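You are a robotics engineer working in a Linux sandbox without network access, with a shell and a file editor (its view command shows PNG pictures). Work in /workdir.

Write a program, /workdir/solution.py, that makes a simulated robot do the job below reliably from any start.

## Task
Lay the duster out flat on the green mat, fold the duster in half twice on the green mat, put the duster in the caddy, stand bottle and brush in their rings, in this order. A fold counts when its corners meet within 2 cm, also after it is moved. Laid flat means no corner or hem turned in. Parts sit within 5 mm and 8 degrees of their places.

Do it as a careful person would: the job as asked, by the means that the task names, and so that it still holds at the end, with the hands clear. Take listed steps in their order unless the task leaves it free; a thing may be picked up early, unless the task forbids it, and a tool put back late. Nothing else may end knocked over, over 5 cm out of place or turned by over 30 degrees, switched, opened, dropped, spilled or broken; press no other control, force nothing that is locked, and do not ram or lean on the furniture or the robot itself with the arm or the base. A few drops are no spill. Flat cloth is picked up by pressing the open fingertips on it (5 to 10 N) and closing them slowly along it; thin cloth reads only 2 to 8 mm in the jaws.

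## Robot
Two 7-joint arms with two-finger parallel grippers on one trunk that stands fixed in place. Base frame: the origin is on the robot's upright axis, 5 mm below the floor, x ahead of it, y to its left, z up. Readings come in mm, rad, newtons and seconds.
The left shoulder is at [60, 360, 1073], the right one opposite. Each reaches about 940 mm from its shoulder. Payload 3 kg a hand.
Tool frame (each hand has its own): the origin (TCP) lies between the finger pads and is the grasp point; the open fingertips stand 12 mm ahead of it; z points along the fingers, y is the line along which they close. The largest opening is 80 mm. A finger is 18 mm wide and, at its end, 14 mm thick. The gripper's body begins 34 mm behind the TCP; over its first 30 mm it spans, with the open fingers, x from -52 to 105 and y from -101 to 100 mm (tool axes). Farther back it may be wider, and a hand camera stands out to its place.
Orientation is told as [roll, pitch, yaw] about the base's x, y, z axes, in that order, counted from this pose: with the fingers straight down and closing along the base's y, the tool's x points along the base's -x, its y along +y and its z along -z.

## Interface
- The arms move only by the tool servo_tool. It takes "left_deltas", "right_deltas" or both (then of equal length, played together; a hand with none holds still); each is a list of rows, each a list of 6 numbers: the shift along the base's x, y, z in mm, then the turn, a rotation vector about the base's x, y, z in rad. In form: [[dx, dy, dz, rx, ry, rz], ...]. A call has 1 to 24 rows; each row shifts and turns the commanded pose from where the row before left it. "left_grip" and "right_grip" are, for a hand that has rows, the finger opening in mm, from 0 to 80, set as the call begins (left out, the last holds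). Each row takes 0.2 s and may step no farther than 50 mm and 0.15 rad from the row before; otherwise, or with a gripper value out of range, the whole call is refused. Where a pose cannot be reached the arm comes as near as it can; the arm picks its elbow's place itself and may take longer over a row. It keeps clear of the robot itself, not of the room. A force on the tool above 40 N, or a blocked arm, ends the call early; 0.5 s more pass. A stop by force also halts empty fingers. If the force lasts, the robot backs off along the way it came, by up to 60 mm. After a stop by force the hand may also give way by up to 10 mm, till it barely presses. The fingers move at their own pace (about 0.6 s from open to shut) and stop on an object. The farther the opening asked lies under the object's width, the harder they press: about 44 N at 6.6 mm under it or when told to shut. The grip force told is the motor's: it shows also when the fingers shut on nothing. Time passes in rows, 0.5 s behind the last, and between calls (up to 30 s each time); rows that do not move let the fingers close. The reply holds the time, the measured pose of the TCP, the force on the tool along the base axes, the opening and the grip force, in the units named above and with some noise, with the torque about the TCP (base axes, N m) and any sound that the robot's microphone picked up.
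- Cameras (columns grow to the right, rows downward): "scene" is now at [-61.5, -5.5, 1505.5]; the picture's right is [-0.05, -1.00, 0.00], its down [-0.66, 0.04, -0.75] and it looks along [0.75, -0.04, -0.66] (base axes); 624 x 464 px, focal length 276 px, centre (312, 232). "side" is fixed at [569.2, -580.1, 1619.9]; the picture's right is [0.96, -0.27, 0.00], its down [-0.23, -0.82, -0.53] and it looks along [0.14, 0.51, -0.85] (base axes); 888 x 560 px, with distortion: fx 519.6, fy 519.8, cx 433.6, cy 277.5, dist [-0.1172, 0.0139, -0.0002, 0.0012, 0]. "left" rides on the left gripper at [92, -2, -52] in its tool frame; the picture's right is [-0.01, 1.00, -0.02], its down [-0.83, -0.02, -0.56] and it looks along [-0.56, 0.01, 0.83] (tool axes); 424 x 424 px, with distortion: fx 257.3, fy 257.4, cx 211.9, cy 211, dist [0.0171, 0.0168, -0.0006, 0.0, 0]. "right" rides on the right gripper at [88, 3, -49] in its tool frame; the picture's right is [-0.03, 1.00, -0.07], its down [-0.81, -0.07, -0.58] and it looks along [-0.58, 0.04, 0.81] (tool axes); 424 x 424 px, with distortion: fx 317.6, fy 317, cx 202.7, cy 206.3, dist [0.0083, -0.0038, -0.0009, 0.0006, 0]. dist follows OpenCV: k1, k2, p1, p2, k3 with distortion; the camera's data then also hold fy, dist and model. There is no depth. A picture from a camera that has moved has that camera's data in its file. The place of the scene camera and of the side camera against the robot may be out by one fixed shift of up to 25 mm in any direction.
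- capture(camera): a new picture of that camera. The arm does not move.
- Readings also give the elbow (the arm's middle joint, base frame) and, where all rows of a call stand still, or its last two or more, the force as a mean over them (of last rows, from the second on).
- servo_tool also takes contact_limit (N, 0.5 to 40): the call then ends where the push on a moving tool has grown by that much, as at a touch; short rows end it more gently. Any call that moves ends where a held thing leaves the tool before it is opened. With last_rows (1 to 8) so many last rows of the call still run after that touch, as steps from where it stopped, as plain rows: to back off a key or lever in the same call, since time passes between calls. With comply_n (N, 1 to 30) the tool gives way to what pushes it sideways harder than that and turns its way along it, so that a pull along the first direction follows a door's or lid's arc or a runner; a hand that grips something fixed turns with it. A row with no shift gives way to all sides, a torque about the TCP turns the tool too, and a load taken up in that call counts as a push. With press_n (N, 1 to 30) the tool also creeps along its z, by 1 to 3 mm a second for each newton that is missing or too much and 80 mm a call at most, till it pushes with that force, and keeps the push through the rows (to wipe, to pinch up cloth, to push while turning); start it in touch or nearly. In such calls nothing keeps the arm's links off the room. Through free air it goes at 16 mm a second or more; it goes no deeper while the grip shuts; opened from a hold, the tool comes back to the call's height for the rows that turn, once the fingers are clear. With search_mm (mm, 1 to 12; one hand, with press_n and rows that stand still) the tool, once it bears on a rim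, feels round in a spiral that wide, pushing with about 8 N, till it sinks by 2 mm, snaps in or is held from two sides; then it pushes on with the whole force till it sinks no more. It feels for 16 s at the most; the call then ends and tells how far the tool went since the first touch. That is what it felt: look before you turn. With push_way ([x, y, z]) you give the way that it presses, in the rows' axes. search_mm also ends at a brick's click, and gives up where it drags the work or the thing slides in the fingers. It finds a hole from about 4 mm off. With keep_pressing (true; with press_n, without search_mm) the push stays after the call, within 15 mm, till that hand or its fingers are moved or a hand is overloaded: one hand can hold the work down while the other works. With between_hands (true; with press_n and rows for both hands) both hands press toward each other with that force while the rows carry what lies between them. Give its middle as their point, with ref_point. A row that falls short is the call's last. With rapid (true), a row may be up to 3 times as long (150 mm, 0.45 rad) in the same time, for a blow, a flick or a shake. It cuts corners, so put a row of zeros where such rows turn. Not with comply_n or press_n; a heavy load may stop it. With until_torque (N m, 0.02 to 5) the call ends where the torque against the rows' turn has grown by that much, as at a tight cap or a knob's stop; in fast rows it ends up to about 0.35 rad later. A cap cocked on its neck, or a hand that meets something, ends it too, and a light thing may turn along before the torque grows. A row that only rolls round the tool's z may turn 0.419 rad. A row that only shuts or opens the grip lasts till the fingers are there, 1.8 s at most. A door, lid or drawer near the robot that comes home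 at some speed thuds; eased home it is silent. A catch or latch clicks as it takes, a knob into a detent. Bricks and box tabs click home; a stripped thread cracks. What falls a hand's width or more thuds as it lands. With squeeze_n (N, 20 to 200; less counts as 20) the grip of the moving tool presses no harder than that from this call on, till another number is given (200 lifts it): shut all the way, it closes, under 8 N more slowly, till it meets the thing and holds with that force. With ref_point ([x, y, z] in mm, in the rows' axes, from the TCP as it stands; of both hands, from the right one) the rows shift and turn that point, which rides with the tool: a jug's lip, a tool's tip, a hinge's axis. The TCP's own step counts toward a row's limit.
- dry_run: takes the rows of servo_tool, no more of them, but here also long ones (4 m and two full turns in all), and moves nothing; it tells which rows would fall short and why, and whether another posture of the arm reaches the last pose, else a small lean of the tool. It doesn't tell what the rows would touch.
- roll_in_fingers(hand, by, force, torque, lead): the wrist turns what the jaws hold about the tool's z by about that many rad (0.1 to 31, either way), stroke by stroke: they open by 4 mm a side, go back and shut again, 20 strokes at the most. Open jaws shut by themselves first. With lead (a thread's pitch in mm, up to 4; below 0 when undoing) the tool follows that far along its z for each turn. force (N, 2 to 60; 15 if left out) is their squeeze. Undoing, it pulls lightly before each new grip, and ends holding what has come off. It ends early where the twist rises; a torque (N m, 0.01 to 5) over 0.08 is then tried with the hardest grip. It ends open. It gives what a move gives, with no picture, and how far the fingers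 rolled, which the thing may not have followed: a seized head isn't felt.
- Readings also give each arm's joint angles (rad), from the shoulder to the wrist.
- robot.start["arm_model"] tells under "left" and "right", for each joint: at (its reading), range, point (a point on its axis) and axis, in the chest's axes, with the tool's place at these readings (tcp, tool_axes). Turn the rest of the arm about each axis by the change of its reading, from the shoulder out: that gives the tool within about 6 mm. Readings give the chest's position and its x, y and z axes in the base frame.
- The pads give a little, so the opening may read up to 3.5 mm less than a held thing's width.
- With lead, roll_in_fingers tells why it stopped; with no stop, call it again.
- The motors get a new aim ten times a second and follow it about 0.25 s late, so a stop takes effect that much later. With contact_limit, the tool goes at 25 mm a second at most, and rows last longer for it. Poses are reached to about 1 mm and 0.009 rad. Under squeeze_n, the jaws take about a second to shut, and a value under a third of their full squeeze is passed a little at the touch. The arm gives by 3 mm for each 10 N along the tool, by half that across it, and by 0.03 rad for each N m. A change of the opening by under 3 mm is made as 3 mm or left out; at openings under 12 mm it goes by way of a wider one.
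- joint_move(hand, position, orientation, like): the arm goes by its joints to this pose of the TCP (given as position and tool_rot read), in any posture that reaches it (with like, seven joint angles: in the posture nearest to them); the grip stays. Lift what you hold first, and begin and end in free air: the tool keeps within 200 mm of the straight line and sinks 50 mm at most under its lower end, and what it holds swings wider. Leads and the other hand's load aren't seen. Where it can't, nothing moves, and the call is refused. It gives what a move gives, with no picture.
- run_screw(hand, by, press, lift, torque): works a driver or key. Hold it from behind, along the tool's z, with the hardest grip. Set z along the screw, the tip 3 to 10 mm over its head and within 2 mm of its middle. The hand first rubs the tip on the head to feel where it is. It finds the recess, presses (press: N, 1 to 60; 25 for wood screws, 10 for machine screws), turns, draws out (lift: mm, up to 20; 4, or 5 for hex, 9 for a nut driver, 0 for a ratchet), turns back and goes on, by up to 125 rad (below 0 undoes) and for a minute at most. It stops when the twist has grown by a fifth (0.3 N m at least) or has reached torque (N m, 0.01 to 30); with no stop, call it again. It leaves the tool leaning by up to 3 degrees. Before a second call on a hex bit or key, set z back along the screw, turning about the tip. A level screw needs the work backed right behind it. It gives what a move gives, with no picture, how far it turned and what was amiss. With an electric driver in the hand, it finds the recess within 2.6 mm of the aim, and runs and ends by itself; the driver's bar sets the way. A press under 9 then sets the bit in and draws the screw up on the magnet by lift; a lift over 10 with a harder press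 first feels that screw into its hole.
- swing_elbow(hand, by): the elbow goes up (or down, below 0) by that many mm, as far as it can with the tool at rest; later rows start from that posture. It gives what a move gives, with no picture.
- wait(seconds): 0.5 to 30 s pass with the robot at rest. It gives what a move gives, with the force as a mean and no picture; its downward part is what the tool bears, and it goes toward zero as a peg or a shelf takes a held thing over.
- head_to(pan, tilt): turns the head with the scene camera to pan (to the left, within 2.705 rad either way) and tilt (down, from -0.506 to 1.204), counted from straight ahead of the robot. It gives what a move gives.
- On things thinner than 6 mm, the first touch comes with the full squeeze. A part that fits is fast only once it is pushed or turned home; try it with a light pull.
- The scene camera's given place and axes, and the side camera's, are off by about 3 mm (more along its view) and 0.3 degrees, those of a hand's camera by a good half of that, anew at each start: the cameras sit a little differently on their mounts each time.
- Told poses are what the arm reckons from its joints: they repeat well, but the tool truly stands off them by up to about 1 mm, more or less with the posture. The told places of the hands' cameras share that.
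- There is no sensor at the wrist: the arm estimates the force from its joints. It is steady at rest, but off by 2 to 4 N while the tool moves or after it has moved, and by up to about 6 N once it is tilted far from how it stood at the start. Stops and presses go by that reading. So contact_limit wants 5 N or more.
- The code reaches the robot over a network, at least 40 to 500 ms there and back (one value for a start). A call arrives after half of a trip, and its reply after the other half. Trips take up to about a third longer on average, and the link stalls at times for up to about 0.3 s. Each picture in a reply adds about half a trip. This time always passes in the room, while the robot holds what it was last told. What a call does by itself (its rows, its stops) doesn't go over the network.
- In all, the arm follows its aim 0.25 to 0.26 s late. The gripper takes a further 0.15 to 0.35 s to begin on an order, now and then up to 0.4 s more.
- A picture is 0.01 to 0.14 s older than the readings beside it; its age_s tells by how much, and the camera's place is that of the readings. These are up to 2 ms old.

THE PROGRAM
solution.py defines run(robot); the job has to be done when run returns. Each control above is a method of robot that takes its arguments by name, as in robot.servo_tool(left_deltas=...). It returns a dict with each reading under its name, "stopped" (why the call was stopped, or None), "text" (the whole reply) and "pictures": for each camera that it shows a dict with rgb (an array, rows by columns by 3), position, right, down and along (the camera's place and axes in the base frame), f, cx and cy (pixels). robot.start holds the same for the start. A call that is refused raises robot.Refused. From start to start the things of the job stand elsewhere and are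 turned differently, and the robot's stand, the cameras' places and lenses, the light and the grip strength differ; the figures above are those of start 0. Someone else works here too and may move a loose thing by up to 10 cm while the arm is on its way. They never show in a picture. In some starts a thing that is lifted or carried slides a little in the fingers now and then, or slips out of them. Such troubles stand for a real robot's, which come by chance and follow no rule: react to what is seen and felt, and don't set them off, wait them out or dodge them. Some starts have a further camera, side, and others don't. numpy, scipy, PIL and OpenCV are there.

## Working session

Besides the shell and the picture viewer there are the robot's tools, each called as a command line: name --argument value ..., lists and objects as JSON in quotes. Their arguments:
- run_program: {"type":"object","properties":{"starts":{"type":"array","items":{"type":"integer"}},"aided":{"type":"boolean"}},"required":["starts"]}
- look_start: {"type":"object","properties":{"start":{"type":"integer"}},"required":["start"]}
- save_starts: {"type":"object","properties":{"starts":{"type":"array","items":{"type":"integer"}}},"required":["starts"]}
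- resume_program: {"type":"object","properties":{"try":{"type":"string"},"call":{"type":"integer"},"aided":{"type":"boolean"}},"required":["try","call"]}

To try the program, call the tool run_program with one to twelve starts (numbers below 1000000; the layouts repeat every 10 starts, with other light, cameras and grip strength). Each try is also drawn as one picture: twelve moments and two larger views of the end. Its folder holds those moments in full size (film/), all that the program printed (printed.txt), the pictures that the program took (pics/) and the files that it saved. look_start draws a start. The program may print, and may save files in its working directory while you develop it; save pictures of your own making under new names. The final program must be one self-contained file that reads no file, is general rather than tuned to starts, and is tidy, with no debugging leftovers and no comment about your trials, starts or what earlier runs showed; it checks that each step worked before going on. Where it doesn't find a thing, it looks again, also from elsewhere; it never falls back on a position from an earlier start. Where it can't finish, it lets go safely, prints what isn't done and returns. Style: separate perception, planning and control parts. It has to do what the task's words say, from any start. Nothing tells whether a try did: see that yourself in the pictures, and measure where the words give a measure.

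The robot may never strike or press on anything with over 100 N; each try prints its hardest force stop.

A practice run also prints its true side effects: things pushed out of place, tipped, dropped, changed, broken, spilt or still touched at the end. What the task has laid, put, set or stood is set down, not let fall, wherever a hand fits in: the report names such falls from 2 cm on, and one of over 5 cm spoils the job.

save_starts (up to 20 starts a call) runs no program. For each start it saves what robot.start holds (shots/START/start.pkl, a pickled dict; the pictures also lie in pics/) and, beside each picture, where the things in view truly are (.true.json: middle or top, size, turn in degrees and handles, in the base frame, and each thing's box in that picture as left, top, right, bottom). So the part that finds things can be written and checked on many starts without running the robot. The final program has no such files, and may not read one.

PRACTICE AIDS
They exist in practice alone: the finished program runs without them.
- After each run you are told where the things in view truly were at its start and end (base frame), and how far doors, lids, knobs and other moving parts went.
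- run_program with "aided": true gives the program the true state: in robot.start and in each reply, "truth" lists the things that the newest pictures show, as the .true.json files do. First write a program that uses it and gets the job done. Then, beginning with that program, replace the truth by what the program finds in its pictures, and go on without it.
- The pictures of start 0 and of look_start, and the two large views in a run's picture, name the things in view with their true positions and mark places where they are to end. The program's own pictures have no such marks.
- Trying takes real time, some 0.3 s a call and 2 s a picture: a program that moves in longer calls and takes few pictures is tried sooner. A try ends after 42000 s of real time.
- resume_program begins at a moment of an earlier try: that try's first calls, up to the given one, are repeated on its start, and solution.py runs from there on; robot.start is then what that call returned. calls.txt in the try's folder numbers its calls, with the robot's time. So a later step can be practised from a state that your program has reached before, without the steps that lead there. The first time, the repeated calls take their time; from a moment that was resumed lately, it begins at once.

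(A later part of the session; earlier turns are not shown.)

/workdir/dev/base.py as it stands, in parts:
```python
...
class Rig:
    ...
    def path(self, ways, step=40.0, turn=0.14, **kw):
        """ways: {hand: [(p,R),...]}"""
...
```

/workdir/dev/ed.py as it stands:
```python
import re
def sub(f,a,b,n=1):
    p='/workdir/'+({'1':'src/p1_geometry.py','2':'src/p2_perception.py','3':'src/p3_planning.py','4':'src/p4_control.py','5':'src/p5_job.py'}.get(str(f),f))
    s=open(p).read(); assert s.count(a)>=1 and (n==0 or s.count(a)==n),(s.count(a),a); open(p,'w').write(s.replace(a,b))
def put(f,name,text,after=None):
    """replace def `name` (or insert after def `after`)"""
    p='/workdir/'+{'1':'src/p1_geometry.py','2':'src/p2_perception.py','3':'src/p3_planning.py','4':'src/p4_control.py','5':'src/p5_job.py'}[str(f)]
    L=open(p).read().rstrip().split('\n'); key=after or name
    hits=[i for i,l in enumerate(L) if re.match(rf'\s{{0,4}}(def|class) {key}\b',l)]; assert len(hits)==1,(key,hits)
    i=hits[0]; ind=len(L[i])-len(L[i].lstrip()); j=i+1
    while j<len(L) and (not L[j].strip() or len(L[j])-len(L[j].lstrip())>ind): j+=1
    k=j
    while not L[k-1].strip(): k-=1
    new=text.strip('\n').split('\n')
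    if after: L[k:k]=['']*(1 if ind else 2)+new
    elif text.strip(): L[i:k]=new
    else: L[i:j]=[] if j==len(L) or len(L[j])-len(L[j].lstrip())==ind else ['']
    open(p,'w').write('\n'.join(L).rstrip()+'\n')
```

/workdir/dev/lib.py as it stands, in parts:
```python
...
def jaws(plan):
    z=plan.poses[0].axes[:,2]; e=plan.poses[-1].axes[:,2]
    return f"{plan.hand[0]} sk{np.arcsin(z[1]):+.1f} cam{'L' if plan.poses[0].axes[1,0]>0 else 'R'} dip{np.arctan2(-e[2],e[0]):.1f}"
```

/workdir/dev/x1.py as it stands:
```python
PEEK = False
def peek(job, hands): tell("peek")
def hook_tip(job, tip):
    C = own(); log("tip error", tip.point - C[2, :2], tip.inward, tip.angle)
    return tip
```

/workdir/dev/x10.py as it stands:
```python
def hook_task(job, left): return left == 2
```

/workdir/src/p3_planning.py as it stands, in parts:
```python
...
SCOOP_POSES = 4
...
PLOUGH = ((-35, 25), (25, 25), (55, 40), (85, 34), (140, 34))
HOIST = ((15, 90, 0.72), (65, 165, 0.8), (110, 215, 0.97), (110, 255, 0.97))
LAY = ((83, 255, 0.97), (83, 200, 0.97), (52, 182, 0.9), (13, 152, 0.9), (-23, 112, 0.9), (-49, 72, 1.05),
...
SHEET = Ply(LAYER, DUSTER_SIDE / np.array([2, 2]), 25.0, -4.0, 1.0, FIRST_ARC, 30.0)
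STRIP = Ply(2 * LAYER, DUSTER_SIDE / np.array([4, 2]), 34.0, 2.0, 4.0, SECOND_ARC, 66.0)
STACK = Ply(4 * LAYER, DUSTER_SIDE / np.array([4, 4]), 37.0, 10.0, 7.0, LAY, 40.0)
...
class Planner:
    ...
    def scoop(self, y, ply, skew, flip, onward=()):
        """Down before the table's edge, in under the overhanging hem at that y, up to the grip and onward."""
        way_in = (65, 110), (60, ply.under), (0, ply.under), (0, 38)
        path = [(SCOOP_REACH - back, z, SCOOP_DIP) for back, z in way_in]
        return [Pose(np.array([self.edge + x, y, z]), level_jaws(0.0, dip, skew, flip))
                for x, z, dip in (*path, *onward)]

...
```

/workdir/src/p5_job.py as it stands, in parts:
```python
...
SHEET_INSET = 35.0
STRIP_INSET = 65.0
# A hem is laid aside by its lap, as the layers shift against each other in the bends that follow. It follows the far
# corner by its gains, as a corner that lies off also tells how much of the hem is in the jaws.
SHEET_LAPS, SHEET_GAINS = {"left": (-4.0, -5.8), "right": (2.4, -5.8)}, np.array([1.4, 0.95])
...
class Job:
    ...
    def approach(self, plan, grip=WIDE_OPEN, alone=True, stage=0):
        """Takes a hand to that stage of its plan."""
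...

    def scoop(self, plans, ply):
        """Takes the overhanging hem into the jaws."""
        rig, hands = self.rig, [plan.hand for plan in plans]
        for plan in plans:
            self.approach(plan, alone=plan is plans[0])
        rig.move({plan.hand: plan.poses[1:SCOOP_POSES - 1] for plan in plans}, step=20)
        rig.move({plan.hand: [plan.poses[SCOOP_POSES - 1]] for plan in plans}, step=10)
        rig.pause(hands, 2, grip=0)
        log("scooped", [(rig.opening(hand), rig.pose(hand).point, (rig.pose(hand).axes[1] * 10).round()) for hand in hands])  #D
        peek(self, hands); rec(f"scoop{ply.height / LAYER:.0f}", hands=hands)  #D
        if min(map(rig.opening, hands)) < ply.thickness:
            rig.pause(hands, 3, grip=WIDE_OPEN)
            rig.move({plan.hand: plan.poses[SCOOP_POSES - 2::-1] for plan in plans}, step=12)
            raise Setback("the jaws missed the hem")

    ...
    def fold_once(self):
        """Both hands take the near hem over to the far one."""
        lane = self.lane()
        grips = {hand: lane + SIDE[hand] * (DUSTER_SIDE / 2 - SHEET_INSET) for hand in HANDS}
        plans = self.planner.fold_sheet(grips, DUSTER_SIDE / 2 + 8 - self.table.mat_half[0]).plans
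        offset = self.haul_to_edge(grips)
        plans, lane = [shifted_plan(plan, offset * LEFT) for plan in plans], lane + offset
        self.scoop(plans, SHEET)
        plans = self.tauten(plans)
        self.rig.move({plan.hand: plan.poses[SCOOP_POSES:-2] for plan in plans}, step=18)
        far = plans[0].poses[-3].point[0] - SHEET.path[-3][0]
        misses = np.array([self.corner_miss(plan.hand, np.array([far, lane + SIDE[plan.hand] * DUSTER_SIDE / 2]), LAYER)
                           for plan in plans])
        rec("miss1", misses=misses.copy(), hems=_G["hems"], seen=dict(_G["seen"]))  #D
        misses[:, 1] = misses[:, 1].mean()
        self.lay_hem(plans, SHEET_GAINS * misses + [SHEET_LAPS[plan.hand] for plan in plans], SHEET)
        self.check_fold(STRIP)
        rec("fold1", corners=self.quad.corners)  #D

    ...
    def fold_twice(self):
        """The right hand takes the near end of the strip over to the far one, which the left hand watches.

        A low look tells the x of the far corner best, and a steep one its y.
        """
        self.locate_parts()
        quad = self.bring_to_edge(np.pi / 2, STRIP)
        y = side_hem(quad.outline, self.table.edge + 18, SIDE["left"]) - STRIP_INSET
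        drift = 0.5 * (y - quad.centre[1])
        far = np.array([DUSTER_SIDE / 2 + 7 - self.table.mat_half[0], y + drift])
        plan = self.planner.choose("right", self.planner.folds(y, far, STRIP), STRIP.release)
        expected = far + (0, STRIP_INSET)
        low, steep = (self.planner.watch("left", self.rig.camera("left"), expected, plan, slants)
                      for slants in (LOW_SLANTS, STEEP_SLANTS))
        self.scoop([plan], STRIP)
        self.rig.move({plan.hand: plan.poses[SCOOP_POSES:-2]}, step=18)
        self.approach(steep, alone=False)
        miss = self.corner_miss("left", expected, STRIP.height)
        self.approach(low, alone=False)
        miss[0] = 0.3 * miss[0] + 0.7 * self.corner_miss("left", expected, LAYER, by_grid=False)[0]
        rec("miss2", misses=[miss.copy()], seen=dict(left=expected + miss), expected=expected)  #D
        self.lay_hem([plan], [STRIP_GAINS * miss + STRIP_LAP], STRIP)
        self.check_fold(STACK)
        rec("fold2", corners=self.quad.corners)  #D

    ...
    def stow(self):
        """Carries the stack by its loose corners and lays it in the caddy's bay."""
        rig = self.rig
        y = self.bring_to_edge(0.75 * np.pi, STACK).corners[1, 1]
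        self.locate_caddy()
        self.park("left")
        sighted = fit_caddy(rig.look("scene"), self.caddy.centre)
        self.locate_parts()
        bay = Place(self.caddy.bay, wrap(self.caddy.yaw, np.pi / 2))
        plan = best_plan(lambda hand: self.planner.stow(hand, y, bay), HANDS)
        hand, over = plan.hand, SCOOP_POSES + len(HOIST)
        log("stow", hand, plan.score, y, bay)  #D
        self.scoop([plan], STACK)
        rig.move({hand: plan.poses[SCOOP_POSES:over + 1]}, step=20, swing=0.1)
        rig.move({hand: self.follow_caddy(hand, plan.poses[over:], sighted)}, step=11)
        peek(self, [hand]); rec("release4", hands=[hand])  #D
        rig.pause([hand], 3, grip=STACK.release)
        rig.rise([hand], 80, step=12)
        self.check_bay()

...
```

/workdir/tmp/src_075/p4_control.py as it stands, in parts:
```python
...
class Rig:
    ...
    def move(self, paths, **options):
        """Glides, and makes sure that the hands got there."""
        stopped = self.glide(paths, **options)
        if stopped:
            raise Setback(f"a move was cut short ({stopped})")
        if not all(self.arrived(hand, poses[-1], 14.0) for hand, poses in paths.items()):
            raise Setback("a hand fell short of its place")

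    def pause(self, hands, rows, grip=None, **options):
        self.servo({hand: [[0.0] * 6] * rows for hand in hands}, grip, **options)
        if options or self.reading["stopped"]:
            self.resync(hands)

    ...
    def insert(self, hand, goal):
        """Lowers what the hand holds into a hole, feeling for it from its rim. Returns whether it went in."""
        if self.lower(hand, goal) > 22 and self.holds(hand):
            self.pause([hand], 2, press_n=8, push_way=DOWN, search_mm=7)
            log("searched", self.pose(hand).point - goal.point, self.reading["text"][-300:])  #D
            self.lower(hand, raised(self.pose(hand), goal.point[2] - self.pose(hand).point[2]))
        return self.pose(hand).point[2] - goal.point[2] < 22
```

View /workdir/tmp/a.png

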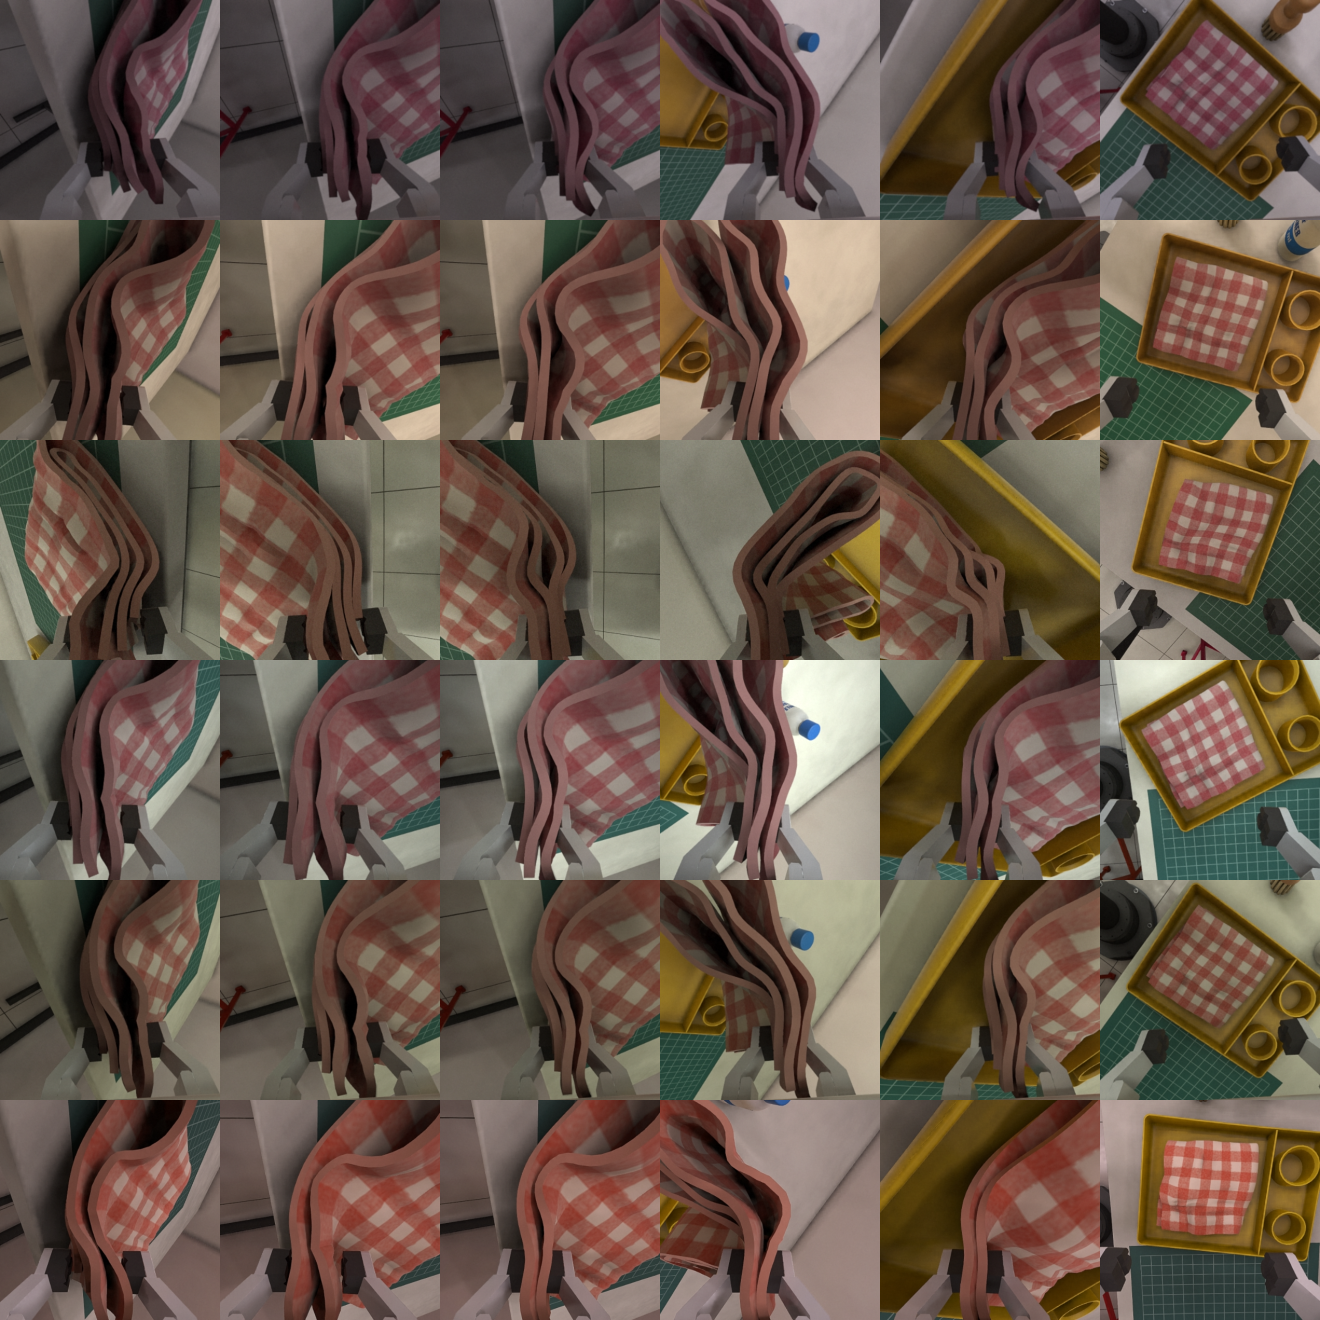

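```bash
cd /workdir && cat tmp/opt2.py; cat dev/dec.py; sed -n 1,260p src/p2_perception.py
```

```text
import sys; sys.path.insert(0,'/workdir/dev')
from rs import *
from scipy.optimize import minimize
E=np.array([[-1,0,.5,0,-.5,0],[0,1,0,0,0,0],[0,0,0,.6,0,-.4],[0,0,1,0,1,0],[0,0,0,1,0,1]],float)
v=lambda q:stk(q)[[0,3,2],:2].ravel()
A=np.array([np.r_[v(r['fold2']),v(r.get('unpatted',r['bay']))] for s,r in recs('042 044 047 049 052 053 056 057 062 069'.split()+sys.argv[1:]) if 'bay' in r]); A=A[np.abs(A[:,:6]).max(1)<20]; Dl=A[:,6:]-A[:,:6]
t=A[:,4:6].sum(1); k=np.polyfit(t,Dl,1); res=Dl-t[:,None]*k[0]; print(len(A),'stow',Dl.mean(0),Dl.std(0),k[0].round(2).tolist(),'recent',Dl[-29:].mean(0))
res=res+.5*(res[-29:].mean(0)-res.mean(0))
U=np.array([v(r['fold2']) for s,r in recs(sys.argv[1:] or ['069']) if 'bay' in r]); print('mat',U.mean(0),U.std(0))
rng=np.random.default_rng(0); N=30000
Z=(U.mean(0) if sys.argv[1:] else np.array([7,1.6,8.3,3.3,4.5,2.5]))+(rng.standard_t(8,(N,5))*.87*(1.7,3.0,3.5,4.2,3.7))@E+rng.normal(0,1,(N,6)); Rr=res[rng.integers(len(res),size=N)]+rng.normal(0,.7,(N,6)); H=rng.normal(18.4,1.7,N)
def gaps(l):
    X=Z+l@E; X=np.stack([X,X+X[:,4:6].sum(1)[:,None]*k[0]+Rr],1).reshape(-1,2,3,2); X=np.concatenate([X,np.zeros((len(X),2,1,2))],2)
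    return np.linalg.norm(X[:,:,:,None]-X[:,:,None],axis=-1).max((2,3)),np.hypot(np.linalg.norm(X[:,1,2],axis=-1),H)
def cost(l):
    g,d=gaps(l); s=lambda x:1/(1+np.exp(-(x-20)*2)); return 100*(.6*s(g[:,0]).mean()+s(g[:,1]).mean()+.1*s(d).mean())
r=minimize(cost,np.zeros(5))
for l in (r.x,np.zeros(5),(0,1,0,1.5,2)): g,d=gaps(np.array(l)); print(np.round(l,1),((g>20).mean(0)*100),(d>20).mean())
import sys; sys.path.insert(0,'/workdir/dev')
from rs import *
R=list(recs([a for a in sys.argv[1:] if a[0]!='-'])); P=(lambda *a:None) if '-q' in sys.argv else print
def loc(q,h,n):
    p,A=q['pose'][h]; d=(q['C'][n]-p); nn=A[:,1]*np.sign(A[0,1]); w=np.cross([0,1,0],nn); return np.array([-d@w, abs(d[1])])
def stat(T): print('mean',I(np.mean(T,0))); print('sd',np.std(T,0))
T=[]
for s,r in R:
    if 'fold1' not in r: continue
    for k,(h,n,f) in enumerate((('right',0,1),('left',3,2))):
        M,E,F=(r[x] for x in ('miss1','release1','fold1')); p=E['pose'][h][0]
        row=[*loc(E,h,n),M['seen'][h][0]-M['C'][f,0],*M['misses'][k],*np.diff([q['C'][f,0] for q in (M,E,F)]),F['C'][n,0]-p[0],*(F['C'][n]-F['C'][f])]; T.append(row)
        P(s,J(E,h),'held',I(row[:2]),'err',I(row[2]),'miss',I(row[3:5]),'drag',I(row[5:7]),'t-x',I(row[7]),'gap',I(row[8:]))
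stat(T); T=[]
for s,r in R:
    if 'fold2' not in r: continue
    h='right'; S0,M,E,F=(r[x] for x in ('scoop2','miss2','release2','fold2')); p=E['pose'][h][0]; far=lambda q:q['C'][[0,1],:2].mean(0)
    row=[*(loc(S0,h,3)+loc(S0,h,2))/2,*(M['seen']['left']-far(M)),*M['misses'][0],*np.diff([far(q)[0] for q in (M,E,F)]),*(F['C'][[2,3]].mean(0)-p)[:2],*stk(F)[[0,3,2],:2].ravel()]; T.append(row)
    P(s,J(E,h)[2:],'held',I(row[:2]),'err',I(row[2:4]),'miss',I(row[4:6]),'drag',I(row[6:8]),'t-x',I(row[8:10]),'|',S(F))
stat(T); T=[]
for s,r in R:
    if 'bay' not in r: continue
    d=lambda a,b:(stk(r[a])-stk(r[b]))[[0,3,2],:2].ravel(); T.append([*d('bay','fold2'),*stk(r['bay'])[[0,3,2],:2].ravel()])
    P(s,'edge',I(d('edge4','fold2')),'stow',I(d('bay','edge4')),'| bay',S(r['bay']),'off',I(r['bay']['off']),f"{r['bay']['yaw']:+.2f}")
stat(T)
# ----------------------------------------------------------------------------------------------------------------
# Perception
# ----------------------------------------------------------------------------------------------------------------

def table_white(rgb):
    """The colour that the pale table top has in this picture."""
    pixels = cv2.blur(np.float32(rgb), (5, 5)).reshape(-1, 3)
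    pixels = pixels[pixels.max(axis=1) <= max(248, pixels.max(axis=1).min())]
    paleness = pixels.min(axis=1)
    return np.median(pixels[paleness >= np.percentile(paleness, 75)], axis=0) + 4


def colours(rgb, white):
    """Redness, yellowness and light, as log ratios against the table top."""
    red, green, blue = np.log((rgb + 4) / white).transpose(2, 0, 1)
    return red - green, green - blue, (red + green) / 2


class View:
    """A picture with its camera. Blockers are point clouds whose hulls hide the scene."""

    def __init__(self, picture, frame, white, blockers=()):
        self.picture, self.white = picture, white
        self.eye = frame.from_base(picture["position"])
        self.axes = frame.axes.T @ np.c_[picture["right"], picture["down"], picture["along"]]
        self.rgb = cv2.GaussianBlur(np.float32(picture["rgb"]), (0, 0), 0.6)
        self.free = np.ones(self.rgb.shape[:2], np.uint8)
        for points in blockers:
            cv2.fillConvexPoly(self.free, cv2.convexHull(np.int32(self.pixels(points))), 0)

    def pixels(self, points):
        picture = self.picture
        local = (points - self.eye) @ self.axes
        depth = np.maximum(local[..., 2], 1.0)
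        x, y = local[..., 0] / depth, local[..., 1] / depth
        k1, k2, p1, p2, k3 = picture.get("dist", np.zeros(5))
        r2 = np.minimum(x * x + y * y, 3.0)
        scale = 1 + r2 * (k1 + r2 * (k2 + r2 * k3))
        column = x * scale + 2 * p1 * x * y + p2 * (r2 + 2 * x * x)
        row = y * scale + 2 * p2 * x * y + p1 * (r2 + 2 * y * y)
        return np.stack([picture["f"] * column + picture["cx"],
                         picture.get("fy", picture["f"]) * row + picture["cy"]], axis=-1).clip(-5000, 5000)


class Chart:
    """A view redrawn on a level plane. Rows run along x."""

    def __init__(self, view, centre, half, height, cell=1.0):
        self.view, self.height, self.cell = view, height, cell
        self.corner = np.asarray(centre, float)[:2] - half
        xs, ys = (np.arange(0, 2 * h, cell) for h in np.broadcast_to(half, 2))
        self.grid = self.corner + np.stack(np.meshgrid(xs, ys, indexing="ij"), axis=-1)
        pixels = np.float32(view.pixels(np.dstack([self.grid, np.full(self.grid.shape[:2], height)])))
        self.seen = cv2.remap(view.free, pixels, None, cv2.INTER_NEAREST) > 0
        rgb = cv2.remap(view.rgb, pixels, None, cv2.INTER_LINEAR, borderMode=cv2.BORDER_REPLICATE)
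        self.rgb = rgb  #D
        self.redness, self.yellowness, self.light = colours(rgb, view.white)

    def mask(self, colour):
        red, yellow = self.redness, self.yellowness
        return self.seen & {
            "green": (red < -0.16) & (yellow > 0.3 * red - 0.03),
            "yellow": (yellow > 0.36) & (yellow > 1.8 * red) & (red > -0.16),
            "red": (red > 0.2) & (yellow < 0.55 * red + 0.05),
            "blue": (red < -0.25) & (yellow < -0.15),
            "wood": (red > 0.05) & (yellow > 0.03) & (red + yellow > 0.2) & (yellow < 0.8),
        }[colour]

    def morph(self, mask, operation, radius):
        size = 2 * max(1, round(radius / self.cell)) + 1
        disc = cv2.getStructuringElement(cv2.MORPH_ELLIPSE, (size, size))
        return cv2.morphologyEx(np.uint8(mask), operation, disc) > 0

    def outlines(self, mask, least_area):
        """Outer borders of the mask's patches, the largest first."""
        contours = cv2.findContours(np.uint8(mask), cv2.RETR_EXTERNAL, cv2.CHAIN_APPROX_NONE)[0]
        borders = [self.corner + self.cell * contour[:, 0, ::-1] for contour in contours]
        return sorted((border for border in borders if area(border) >= least_area), key=area, reverse=True)

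    def inside(self, polygon):
        cells = np.int32(np.round((polygon - self.corner) / self.cell))[:, ::-1]
        return cv2.fillPoly(np.zeros(self.seen.shape, np.uint8), [np.ascontiguousarray(cells)], 1) > 0

    def sample(self, layer, points):
        return map_coordinates(np.float32(layer), np.moveaxis((points - self.corner) / self.cell, -1, 0), order=1)

    def in_sight(self, points):
        """Which of the points lie clear of the picture's border and of the fingers."""
        return self.sample(self.morph(np.pad(self.seen[1:-1, 1:-1], 1), cv2.MORPH_ERODE, 3), points) > 0.5

    def scale(self, height):
        """How much larger than life the chart draws what lies at that height."""
        return (self.view.eye[2] - self.height) / (self.view.eye[2] - height)

    def drawn(self, points, height):
        """Where the chart draws points that lie at that height."""
        return self.view.eye[:2] + (points - self.view.eye[:2]) * self.scale(height)


def area(polygon):
    return cv2.contourArea(np.float32(polygon))


def bounding_box(points):
    """The tightest rectangle: its place, turned by 45 degrees at most, and its half sizes."""
    (x, y), _, degrees = cv2.minAreaRect(np.float32(points))
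    yaw = wrap(np.radians(degrees), np.pi / 2)
    return Place(np.array([x, y]), yaw), np.ptp(spin(points, -yaw), axis=0) / 2


def rectangle(place, half):
    return place.centre + spin(np.array([[-1, 1], [1, 1], [1, -1], [-1, -1]]) * half, place.yaw)


def spot_patch(view, colour, centre, half, height, least_area):
    """The middle of the largest patch of that colour, or None."""
    chart = Chart(view, centre, half, height, cell=3.0)
    borders = chart.outlines(chart.morph(chart.mask(colour), cv2.MORPH_CLOSE, 6), least_area)
    return bounding_box(borders[0])[0].centre if borders else None


def mat_height(views, centre):
    """The height at which two views draw the mat alike."""
    def mismatch(height, layer, cell):
        first, second = (Chart(view, centre, 240.0, height, cell) for view in views)
        mat = first.morph(first.mask("green") | second.mask("green"), cv2.MORPH_DILATE, 4)
        shared = mat & first.seen & second.seen
        if shared.sum() < 200:
            return np.inf
        difference = (getattr(first, layer) - getattr(second, layer))[shared]
        return np.abs(difference - np.median(difference)).mean()

    rough = min(np.arange(-120.0, 121.0, 6.0), key=lambda height: mismatch(height, "redness", 4.0))
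    return min(rough + np.arange(-8.0, 8.1, 0.5), key=lambda height: mismatch(height, "light", 2.0))


def find_mat(views, centre, height):
    """The mat's place and half sizes, or None."""
    charts = [Chart(view, centre, 340.0, height) for view in views]
    green = np.any([chart.mask("green") for chart in charts], axis=0)
    green = charts[0].morph(charts[0].morph(green, cv2.MORPH_CLOSE, 3), cv2.MORPH_OPEN, 3)
    borders = charts[0].outlines(green, 50000)
    return bounding_box(borders[0]) if borders else None


def find_table_edge(view, mat_half):
    """The x of the table's near edge, which runs along the mat's, or None."""
    chart = Chart(view, (-mat_half[0] - 66, 0), np.array([60.0, mat_half[1]]), 0.0, cell=0.5)
    steps = sum(np.abs(layer[4:] - layer[:-4]) for layer in (chart.light, chart.redness, chart.yellowness))
    profile = np.median(steps * (chart.seen[4:] & chart.seen[:-4]), axis=1)
    profile -= np.median(profile)
    if profile.max() < 0.02:
        return None
    row = np.flatnonzero(profile > 0.6 * profile.max())[-1]
    rows = np.arange(max(0, row - 8), row + 1)
    return np.average(chart.grid[rows + 2, 0, 0], weights=profile[rows].clip(0) ** 2)


def register(view, table, near, half):
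    """Corrects the view's eye by where it draws the mat's grid around that point, if the grid shows clearly.

    Along y only the differences between views matter. Along x the mat's known place is no surer than the view.
    """
    chart = Chart(view, near, half, 0.0)
    bare = chart.morph(chart.morph(chart.mask("green"), cv2.MORPH_CLOSE, 3), cv2.MORPH_ERODE, 8)
    bare &= (np.abs(chart.grid) < table.mat_half - 12).all(axis=2)
    lines = (chart.light - cv2.GaussianBlur(chart.light, (0, 0), 3))[bare]
    waves = lines @ np.exp(2j * np.pi * (chart.grid[bare] - table.mat_half.round(-1)) / GRID_PITCH)
    offset = np.angle(waves) * GRID_PITCH / (2 * np.pi)
    clear = (np.abs(waves) > 4 * length(lines)) & (np.abs(offset) < 0.4 * GRID_PITCH)
    view.grid = bare.sum(), np.abs(waves) / (1e-9 + length(lines)), offset; clear.all() or log("no grid", *view.grid)  #D
    view.eye = view.eye - at(clear * offset * (0.5, 1.0))
    return view


def find_ring(chart, near):
    """The bright circular rim close to that point, and how clearly it shows."""
    spokes = towards(np.linspace(0, 2 * np.pi, 40, endpoint=False)).T
    radii = np.arange(20.0, 38.1, 0.5)
    for reach, step in ((10.0, 1.0), (1.0, 0.25)):
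        centres = near + box_points(*[np.arange(-reach, reach + 0.01, step)] * 2, [0])[:, :2]
        light = chart.sample(chart.light, centres[:, None, None] + radii[:, None, None] * spokes)
        ridge = (2 * light[:, 7:-7] - light[:, :-14] - light[:, 14:]).clip(-0.4, 0.4).mean(axis=2)
        best, size = np.unravel_index(ridge.argmax(), ridge.shape)
        near = centres[best]
    return Ring(near, radii[size + 7]), ridge.max()


def fit_caddy(view, near):
    """The place of the caddy's rim, with the yaw along its long side, or None."""
    chart = Chart(view, near, 300.0, CADDY_RIM)
    borders = chart.outlines(chart.morph(chart.mask("yellow"), cv2.MORPH_CLOSE, 2), 25000)
    if not borders:
        return None
    border = borders[0][chart.in_sight(borders[0])][::2]
    core = chart.outlines(chart.morph(chart.inside(borders[0]), cv2.MORPH_OPEN, 30), 20000)
    if not core or len(border) < 150:
        return None

    def misfit(guess):
        points, eye = (spin(p - guess[:2], -guess[2]) for p in (border, view.eye[:2]))
        rim = np.array([-CADDY_HALF, CADDY_HALF])
        foot = eye + (rim - CADDY_TAPER * np.sign(rim) - eye) * chart.scale(0.0)
        return np.maximum(np.minimum(rim, foot)[0] - points, points - np.maximum(rim, foot)[1]).max(axis=1)

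    box = bounding_box(core[0])[0]
    fit = min((least_squares(misfit, [*box.centre, box.yaw + quarter], loss="cauchy", f_scale=2.0,
                             x_scale=[1, 1, 0.01]) for quarter in (0, np.pi / 2)), key=lambda f: f.cost)
    return Place(fit.x[:2], fit.x[2]) if np.mean(np.abs(fit.fun) < 4) > 0.6 else None


def find_caddy(view, near, known=None):
    """The caddy with its bay and its rings, the wider ring first, or None. Its yaw points from bay to rings."""
    place = fit_caddy(view, near)
    if place is None:
        return None
    if known:
        return moved_caddy(known, place.centre - known.centre, wrap(place.yaw - known.yaw, np.pi))
    centre, yaw = place
    tops = Chart(view, centre, 200.0, RING_HEIGHT, cell=0.7)
    ends = {end: [find_ring(tops, centre + spin(RING_OFFSET * (1, side), end)) for side in (-1, 1)]
            for end in (yaw, yaw + np.pi)}
    yaw = max(ends, key=lambda end: sum(clarity for _, clarity in ends[end]))
    rings = sorted((ring for ring, _ in ends[yaw]), key=lambda ring: -ring.radius)
    return Caddy(centre, yaw, centre - BAY_OFFSET * towards(yaw), rings)


def moved_caddy(caddy, shift, angle):
    centre, yaw = caddy.centre + shift, caddy.yaw + angle
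    rings = [Ring(centre + spin(ring.centre - caddy.centre, angle), ring.radius) for ring in caddy.rings]
    return Caddy(centre, yaw, centre - BAY_OFFSET * towards(yaw), rings)


def caddy_shadow(chart, caddy, margin):
    """The cells in which the chart draws the caddy."""
    corners = np.vstack([chart.drawn(rectangle(caddy, CADDY_HALF + margin), z) for z in (0.0, RING_HEIGHT)])
    return chart.inside(cv2.convexHull(np.float32(corners))[:, 0])


def caddy_strayed(view, caddy):
    """Whether the view shows some of the caddy beside its known place."""
    chart = Chart(view, caddy.centre, 280.0, CADDY_RIM / 2, cell=2.0)
    stray = chart.mask("yellow") & ~caddy_shadow(chart, caddy, 10) & (chart.light > -1.6)
    return bool(chart.outlines(chart.morph(stray, cv2.MORPH_OPEN, 4), 1200))


def find_part(view, part, near, reach, caddy=None):
    """Where the part stands on the table within reach of that point and outside the given caddy, or None."""
    heights = np.linspace(*part.coloured[0], 24) - 0.01
    radii = girth(part, heights) / 2
    chart = Chart(view, near, reach + 70.0, heights.mean(), cell=0.7)

    def misfit(centre, points):
        return (cdist(points, chart.drawn(centre, heights[:, None])) - radii * chart.scale(heights)).min(axis=1)

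    chart.seen &= misfit(near, chart.grid.reshape(-1, 2)).reshape(chart.seen.shape) < reach
    if caddy is not None:
        chart.seen &= ~caddy_shadow(chart, caddy, 3)
    fits = []
    for border in chart.outlines(chart.morph(chart.mask(part.colour), cv2.MORPH_OPEN, 3), 1.6 * radii.max() ** 2)[:6]:
```

```bash
cd /workdir && sed -n 260,500p src/p2_perception.py
```

```text
    for border in chart.outlines(chart.morph(chart.mask(part.colour), cv2.MORPH_OPEN, 3), 1.6 * radii.max() ** 2)[:6]:
        points = border[chart.in_sight(border)]
        if len(points) >= 50 and area(border) < 6000:
            fit = least_squares(misfit, border.mean(axis=0), loss="cauchy", args=(points,))
            fits.append((np.mean(np.abs(fit.fun) < 1.8), tuple(fit.x)))
    log("part", part.name, [(round(s, 2), np.array(c)) for s, c in fits])  #D
    return np.array(max(fits)[1]) if fits and max(fits)[0] > 0.6 else None


def part_tint(view, part, spot):
    """The colour of the standing part's head, as yellowness + i redness."""
    chart = Chart(view, spot, 8.0, part.head)
    return complex(np.median(chart.yellowness), np.median(chart.redness))


class Likeness:
    """Tells how well a view bears out that a part of that tint has its head at a point and lies along an axis."""

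    def __init__(self, view, part, tint):
        redness, yellowness, light = map(np.float32, colours(view.rgb, view.white))
        change = np.log((cv2.blur(yellowness, (3, 3)) + 1j * cv2.blur(redness, (3, 3)) + 1e-6) / tint) - 0.08
        alike = np.exp(-((change.real / 0.3) ** 2 + (change.imag / 0.18) ** 2) / (1 if part.streaked else 4))
        grain = cv2.GaussianBlur(np.abs(light - cv2.medianBlur(light, 5)) * (redness > -0.12), (0, 0), 2.5)
        streaks = (grain / (0.025 + 1.5 * np.median(grain)) - 1).clip(-1, 1)
        self.view = view
        self.cues = np.float32(np.dstack([(3 * alike - 1).clip(-1, 1), streaks]) * view.free[..., None])
        rim = resampled(part.profile, 5.0)
        (heights, radii), (rises, flares) = ((rim[1:] + rim[:-1]) / 2).T, np.diff(rim, axis=0).T
        spokes = towards((np.arange(12) + 0.5) * np.pi / 6).T
        self.skin = np.array([[at(r * spoke, h) for spoke in spokes] for h, r in zip(heights - part.head, radii)])
        self.normals = np.array([[unit(at(dh * spoke, -dr)) for spoke in spokes] for dh, dr in zip(rises, flares)])
        self.areas = 5.0 * radii * np.pi / 6
        self.coloured, self.streaked, self.top = (sum((low <= heights) & (heights <= high + 1) for low, high in spans)
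                                                  for spans in (part.coloured, part.streaked, part.coloured[:1]))

    def read(self, points):
        pixels = np.float32(self.view.pixels(points))
        return cv2.remap(self.cues, pixels.reshape(len(pixels), -1, 2), None, cv2.INTER_LINEAR).reshape(pixels.shape)

    def __call__(self, heads, axes):
        """For each head and axis: the area that agrees less that which does not, the same of the top, and its area."""
        sight = unit(self.view.eye - heads)
        aside = unit(np.cross(axes, sight))
        frames = np.stack([np.cross(aside, axes), aside, axes], axis=1)[:, None]
        skin, normals = heads[:, None, None] + self.skin @ frames, self.normals @ frames
        shown = np.einsum("nijk,nk->nij", normals, sight).clip(0) * self.areas[:, None]
        tinted, streaks = np.einsum("nijc,nij->cni", self.read(skin), shown)
        beside = self.read((skin + 6 * normals)[:, :, [2, 9]])[..., 0].clip(0).sum(axis=2)
        shown = shown.sum(axis=2)
        agreed = np.where(self.coloured, tinted, 0.7 * self.streaked * streaks - 0.25 * (tinted + shown)) - 15 * beside
        sunk = (-3 - skin[..., 2].min(axis=(1, 2))).clip(0)
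        return agreed.sum(axis=1) - 25 * sunk, agreed @ self.top - 25 * sunk, shown @ self.top


def find_stance(views, part, tint, near, reach, certainty):
    """How the part stands or lies within reach of that point, or None if the views agree by less than certainty."""
    if len(views) < 2:
        return None
    judges, dice = [Likeness(view, part, tint) for view in views], np.random.default_rng(0)
    steps = np.arange(-reach, reach, 7.0)
    grid = (at(near) + box_points(steps, steps, np.arange(12.0, 190.0, 7.0))).reshape(len(steps), -1, 3)
    tinted = np.array([judge.read(grid)[..., 0] for judge in judges])
    heads = grid[(tinted.sum(axis=0) > 1.2) & (tinted.min(axis=0) > -0.1)]
    if not len(heads):
        return None
    heads, axes = dice.choice(heads, (16, 500)), unit(dice.normal(size=(16, 500, 3)) + 0.4 * UP)
    for spread in 0.8 ** np.arange(14):
        verdicts = [[judge(*tries) for tries in zip(heads, axes)] for judge in judges]
        agreed, top_agreed, top_area = np.sum(verdicts, axis=0).swapaxes(0, 1)
        leaders = np.argsort(-agreed.max(axis=1))[:3 + int(13 * spread)]
        best = leaders, agreed[leaders].argmax(axis=1)
        head, axis, share = heads[best][0], axes[best][0], (top_agreed / top_area)[best][0]
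        jitter = spread * dice.normal(size=(2, len(leaders), 80, 3)) * np.linspace(0, 1, 80)[:, None] ** 0.3
        heads, axes = heads[best][:, None] + 8 * jitter[0], unit(axes[best][:, None] + 0.25 * jitter[1])
    log("stance", part.name, head, axis, round(share, 2))  #D
    return Stance(head - part.head * axis, head, axis) if share > certainty else None


def stands_free(stance, caddy):
    """Whether the part stands upright on the table, outside the caddy."""
    outside = (np.abs(spin(stance.foot[:2] - caddy.centre, -caddy.yaw)) > CADDY_HALF).any()
    return outside and stance.axis[2] > 0.95 and stance.foot[2] < 16


def duster_mask(chart, table):
    """The red checks, and the pale ones between them. Beyond the table, deeper reds belong to other things."""
    red, on_table = chart.mask("red"), chart.grid[..., 0] > table.edge + 5
    if (red & on_table).any():
        depth = chart.redness - chart.light
        foreign = depth > np.percentile(depth[red & on_table], 92) + 0.2
        red &= on_table | ~chart.morph(foreign, cv2.MORPH_DILATE, 2)
    red = chart.morph(red, cv2.MORPH_OPEN, 2) & (chart.grid[..., 0] > table.edge - 60)
    on_mat = (np.abs(chart.grid - chart.drawn(np.zeros(2), 0.0)) < table.mat_half * chart.scale(0.0) - 7).all(axis=2)
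    pale = on_mat & chart.seen & ~chart.mask("green") & ~chart.morph(chart.mask("yellow"), cv2.MORPH_DILATE, 4)
    pale = chart.morph(pale, cv2.MORPH_OPEN, 3) & chart.morph(red, cv2.MORPH_DILATE, 24)
    return chart.morph(red | pale, cv2.MORPH_CLOSE, 15)


def find_duster(views, table, near, half, height):
    """The outline on which all the views agree, a point to each mm, or None."""
    charts = [Chart(view, near, half, height) for view in views]
    masks = [duster_mask(chart, table) for chart in charts]
    agreed = np.all([mask | ~chart.seen for mask, chart in zip(masks, charts)], axis=0) & np.any(masks, axis=0)
    borders = charts[0].outlines(agreed, 6000)
    show(charts, borders[:1])  #D
    return resampled(np.vstack([borders[0][::3], borders[0][:1]]), 1.0) if borders else None


def find_corner(view, table, near, side, height):
    """The far corner on that side of cloth that high, if it shows close to that point, or else the point."""
    chart, outward = Chart(view, near, 80.0, 0.0, cell=0.5), np.array([1.0, side])
    points = chart.grid[duster_mask(chart, table) & chart.seen & (length(chart.grid - near) < 48)]
    if not len(points):
        return near
    tip = points[(points @ outward).argmax()]
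    foot = (points[length(points - tip) < 2.25 * height] * outward).max(axis=0) * outward
    top = view.eye[:2] + (foot - view.eye[:2]) / chart.scale(1.5 * height)
    corner = np.minimum(foot * outward, top * outward) * outward
    show([chart], [corner + box_points(np.arange(-3, 4), np.arange(-3, 4), [0])[:, :2] / 2], "c")  #D
    return corner if length(tip - near) < 45 and chart.in_sight(tip[None])[0] else near


def middle(outline):
    moments = cv2.moments(np.float32(outline))
    return np.array([moments["m10"], moments["m01"]]) / moments["m00"]


def near_hem(outline, y):
    """The outline's least x around that y."""
    aside = np.abs(outline[:, 1] - y)
    return outline[aside < aside.min() + 14, 0].min()


def side_hem(outline, x, side):
    """The y of the outline's left (side 1) or right (side -1) border around that x."""
    return -side * near_hem(outline[:, ::-1] * (-side, 1), x)


def find_tips(outline, arm=22):
    """The pointed places of an outline."""
    before, after = (np.roll(outline, shift, axis=0) - outline for shift in (arm, -arm))
    angles = np.arccos(((before * after).sum(axis=1) / (length(before) * length(after))).clip(-1, 1))
    sharpest = np.min([np.roll(angles, shift) for shift in range(-arm, arm + 1)], axis=0)
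    tips = [Tip(outline[k], unit(before[k] + after[k]), angles[k])
            for k in np.flatnonzero((angles == sharpest) & (angles < 2.8))]
    return [tip for tip in tips
            if cv2.pointPolygonTest(np.float32(outline), tuple(tip.point + 6 * tip.inward), False) > 0]


def four_tips(outline):
    """The corners of the largest quadrilateral in the outline: near left, far left, far right, near right.

    A duster that lies askew is taken to be turned anticlockwise.
    """
    hull = cv2.convexHull(np.float32(outline[::2]))[:, 0].astype(float)
    spans = hull - hull[:, None]
    areas = np.einsum("ijx,ikx->ijk", spin(spans, np.pi / 2), spans)
    first, third = np.unravel_index(np.ptp(areas, axis=2).argmax(), areas.shape[:2])
    points = hull[[first, areas[first, third].argmax(), third, areas[first, third].argmin()]]
    return min((np.roll(points, k, axis=0) for k in range(4)), key=lambda corners: abs(square_yaw(corners) - 0.4))


def square_yaw(corners):
    sides = np.roll(corners, -1, axis=0) - corners
    return heading(sum(spin(side, k * np.pi / 2) for k, side in enumerate(sides)))


class Quad:
    """Four straight sides fitted to an outline that is turned by about yaw.

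    Before that turn, the corners run near left, far left, far right, near right, and a strip lies along y.
    """

    def __init__(self, outline, yaw=0.0):
        self.outline = outline
        box, half = bounding_box(spin(outline, -yaw))
        self.corners = np.roll(spin(rectangle(box, half), yaw), -1 if half[0] > 1.6 * half[1] else 0, axis=0)
        for _ in range(2):
            lines = [self.fit_side(start, end) for start, end in zip(self.corners, np.roll(self.corners, -1, axis=0))]
            self.corners = np.array([crossing(lines[k - 1], lines[k]) for k in range(4)])
        self.sides = length(np.roll(self.corners, -1, axis=0) - self.corners)
        self.centre, self.yaw = self.corners.mean(axis=0), square_yaw(self.corners)
        self.bluntness = cdist(self.corners, outline).min(axis=1)
        self.raggedness = np.abs([off_line(outline, line) for line in lines]).min(axis=0).max()

    def fit_side(self, start, end):
        line = start, unit(end - start)
        share = (self.outline - start) @ line[1] / max(length(end - start), 1.0)
        close = (np.abs(share - 0.5) < 0.4) & (np.abs(off_line(self.outline, line)) < 45)
        return fit_line(self.outline[close]) if close.sum() > 20 else line


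def lies_flat(quad, table, slack):
    """Whether the outline is the whole square, but for that share. A pale corner does not show beside the mat."""
    unseen = length((np.abs(quad.corners) - table.mat_half + 7).clip(0))
    diagonals = length(quad.corners[:2] - quad.corners[2:])
    return (min(quad.sides.min() / DUSTER_SIDE, area(quad.outline) / DUSTER_SIDE ** 2) > 1 - slack
            and np.ptp(diagonals) < 28 and (quad.bluntness < (unseen + 7).clip(14, 24)).all() and quad.raggedness < 17)


def relief(views, centre, half):
    """Spots around the centre that two views show, and for each the height at which they draw the cloth alike."""
    heights, mismatches, shown = np.arange(0.0, 55.0, 2.0), [], []
    for height in heights:
        first, second = (Chart(view, centre, half, height, cell=2.0) for view in views)
        shown.append(first.seen & second.seen)
        mismatches.append(cv2.blur(np.where(shown[-1], np.abs(first.redness - second.redness), 0.15), (15, 15)))
    best = np.argmin(mismatches, axis=0)
    known = first.morph(np.take_along_axis(np.array(shown), best[None], axis=0)[0], cv2.MORPH_ERODE, 8)
    return first.grid[known], heights[best[known]]


def find_flap(views, quad):
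    """The far corner of the stack that lies bare beside a hump of cloth that is turned back, or None."""
    spots, heights = relief(views, quad.centre, 96.0)
    within = np.abs(spin(spots - quad.centre, -quad.yaw)).max(axis=1) < DUSTER_SIDE / 4 - 12

    def step_up(corner):
        inward = unit(quad.centre - corner)
        tip, hump = (heights[within & (length(spots - corner - inset * inward) < radius)]
                     for inset, radius in ((32, 16), (80, 45)))
        return np.percentile(hump, 80) - np.median(tip) if min(len(tip), len(hump)) > 40 else 0.0

    corner = max(quad.corners[1:3], key=step_up)
    log("flap", [step_up(c) for c in quad.corners[1:3]])  #D
    return corner if step_up(corner) > 4 * LAYER else None


def overhanging_centre(quad, half):
    """The middle of a pack of those half sizes whose near end or corner droops over the table's edge."""
    shape = rectangle(Place(np.zeros(2), quad.yaw), half)
    x, y = (quad.corners - shape)[shape[:, 0] > -40].mean(axis=0)
    drooping = shape[:, 0] < -100
    if drooping.any():
        tip = near_hem(quad.outline, quad.corners[drooping, 1].mean()) - DROOP
        x = 0.4 * x + 0.6 * (tip - shape[drooping, 0].mean())
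    return np.array([x, y])
```

```bash
cd /workdir && cat > tmp/e.py <<'EOF'
import sys; sys.path.insert(0,'/workdir/dev')
from ed import *
sub(3,"HOIST = ((15, 90, 0.72),","HOIST = ((18.4, 43, 1.25), (15, 90, 0.72),")
sub(5,'''    def scoop(self, plans, ply):
        """Takes the overhanging hem into the jaws."""
        rig, hands = self.rig, [plan.hand for plan in plans]
        for plan in plans:
            self.approach(plan, alone=plan is plans[0])
        rig.move({plan.hand: plan.poses[1:SCOOP_POSES - 1] for plan in plans}, step=20)
        rig.move({plan.hand: [plan.poses[SCOOP_POSES - 1]] for plan in plans}, step=10)
        rig.pause(hands, 2, grip=0)
''','''    def scoop(self, plans):
        """Lifts the overhanging hem into the open jaws."""
        for plan in plans:
            self.approach(plan, alone=plan is plans[0])
        self.rig.move({plan.hand: plan.poses[1:SCOOP_POSES - 1] for plan in plans}, step=20)
        self.rig.move({plan.hand: [plan.poses[SCOOP_POSES - 1]] for plan in plans}, step=10)

    def grip_hem(self, plans, ply):
        """Shuts the jaws on what they have scooped up, and backs out if that is too thin."""
        rig, hands = self.rig, [plan.hand for plan in plans]
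        rig.pause(hands, 2, grip=0)
''')
sub(5,"plan.poses[SCOOP_POSES - 2::-1]","plan.poses[SCOOP_POSES - 1::-1]")
sub(5,"        self.scoop(plans, SHEET)\n","        self.scoop(plans)\n        self.grip_hem(plans, SHEET)\n")
sub(5,"        self.scoop([plan], STRIP)\n","        self.scoop([plan])\n        self.grip_hem([plan], STRIP)\n")
sub(5,"        self.scoop([plan], STACK)\n","""        self.scoop([plan])
        rig.pause([hand], 2, grip=LOOSE_GRIP)
        rig.move({hand: [plan.poses[SCOOP_POSES]]}, step=10, swing=0.08)
        self.grip_hem([plan], STACK)
""")
sub(5,'''        """Carries the stack by its loose corners and lays it in the caddy's bay."""
''','''        """Carries the stack by its loose corners and lays it in the caddy's bay.

        The jaws shut at the slope at which they will let go, so that the layers slide back to where they were.
        """
''')
sub(5,"STRIP_INSET = 65.0\n","STRIP_INSET = 65.0\nLOOSE_GRIP = 30.0\n")
EOF
python tmp/e.py && python dev/build.py dev/x1.py dev/x10.py; cat dev/mp.py | head -30; ls dev
```

```text
2055 lines
import sys,glob,os
from PIL import Image,ImageDraw
d=glob.glob(f'/workdir/runs/{sys.argv[1]}')[0]+'/pics/'; a,b=int(sys.argv[2]),int(sys.argv[3]); s=int(sys.argv[4]) if len(sys.argv)>4 else 300
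N=[n for n in sorted(os.listdir(d)) if n.endswith('.png') and 'scene' not in n and 'side' not in n and a<=int(n[:3])<=b]
c=1500//s; W=Image.new('RGB',(c*s,s*((len(N)+c-1)//c)))
for i,n in enumerate(N):
    m=Image.open(d+n).convert('RGB').resize((s,s)); ImageDraw.Draw(m).text((3,3),n[:-4],fill=(255,255,0)); W.paste(m,(s*(i%c),s*(i//c)))
W.save('/workdir/tmp/a.png'); print(len(N))
after2.py
base.py
build.py
cal1.py
cal2.py
cv.py
dec.py
dec1.py
dec10.py
dec11.py
dec12.py
dec13.py
dec14.py
dec15.py
dec16.py
dec17.py
dec18.py
dec2.py
dec3.py
dec4.py
dec5.py
dec6.py
dec7.py
dec8.py
dec9.py
e1.py
e10.py
e11.py
e12.py
e13.py
e2.py
e3.py
e4.py
e5.py
e6.py
e7.py
e8.py
e9.py
ed.py
ev.py
f1.py
f1opts.py
f2.py
fit.py
fp.py
fs.py
hv.py
hv2.py
hv3.py
hv4.py
kin.py
l13.sh
lc.py
lg.sh
lib.py
m2.py
mk12.py
mk14.py
mkall.py
mkset.py
mont.py
mp.py
nc.py
nc2.py
nc3.py
pat.py
reach.py
reg.py
reg1.py
reg2.py
reg3.py
reg4.py
reg5.py
rs.py
show.py
sp.py
sq.py
st.py
stv.py
t10.py
t11.py
t9.py
tail.py
test_plan.py
test_static.py
v13.sh
v14.py
v15.py
v16.py
v17.py
x1.py
x10.py
x11.py
x12.py
x13.py
x14.py
x15.py
x16.py
x17.py
x2.py
x3.py
x4.py
x5.py
x6.py
x7.py
x8.py
x9.py
z.py
```

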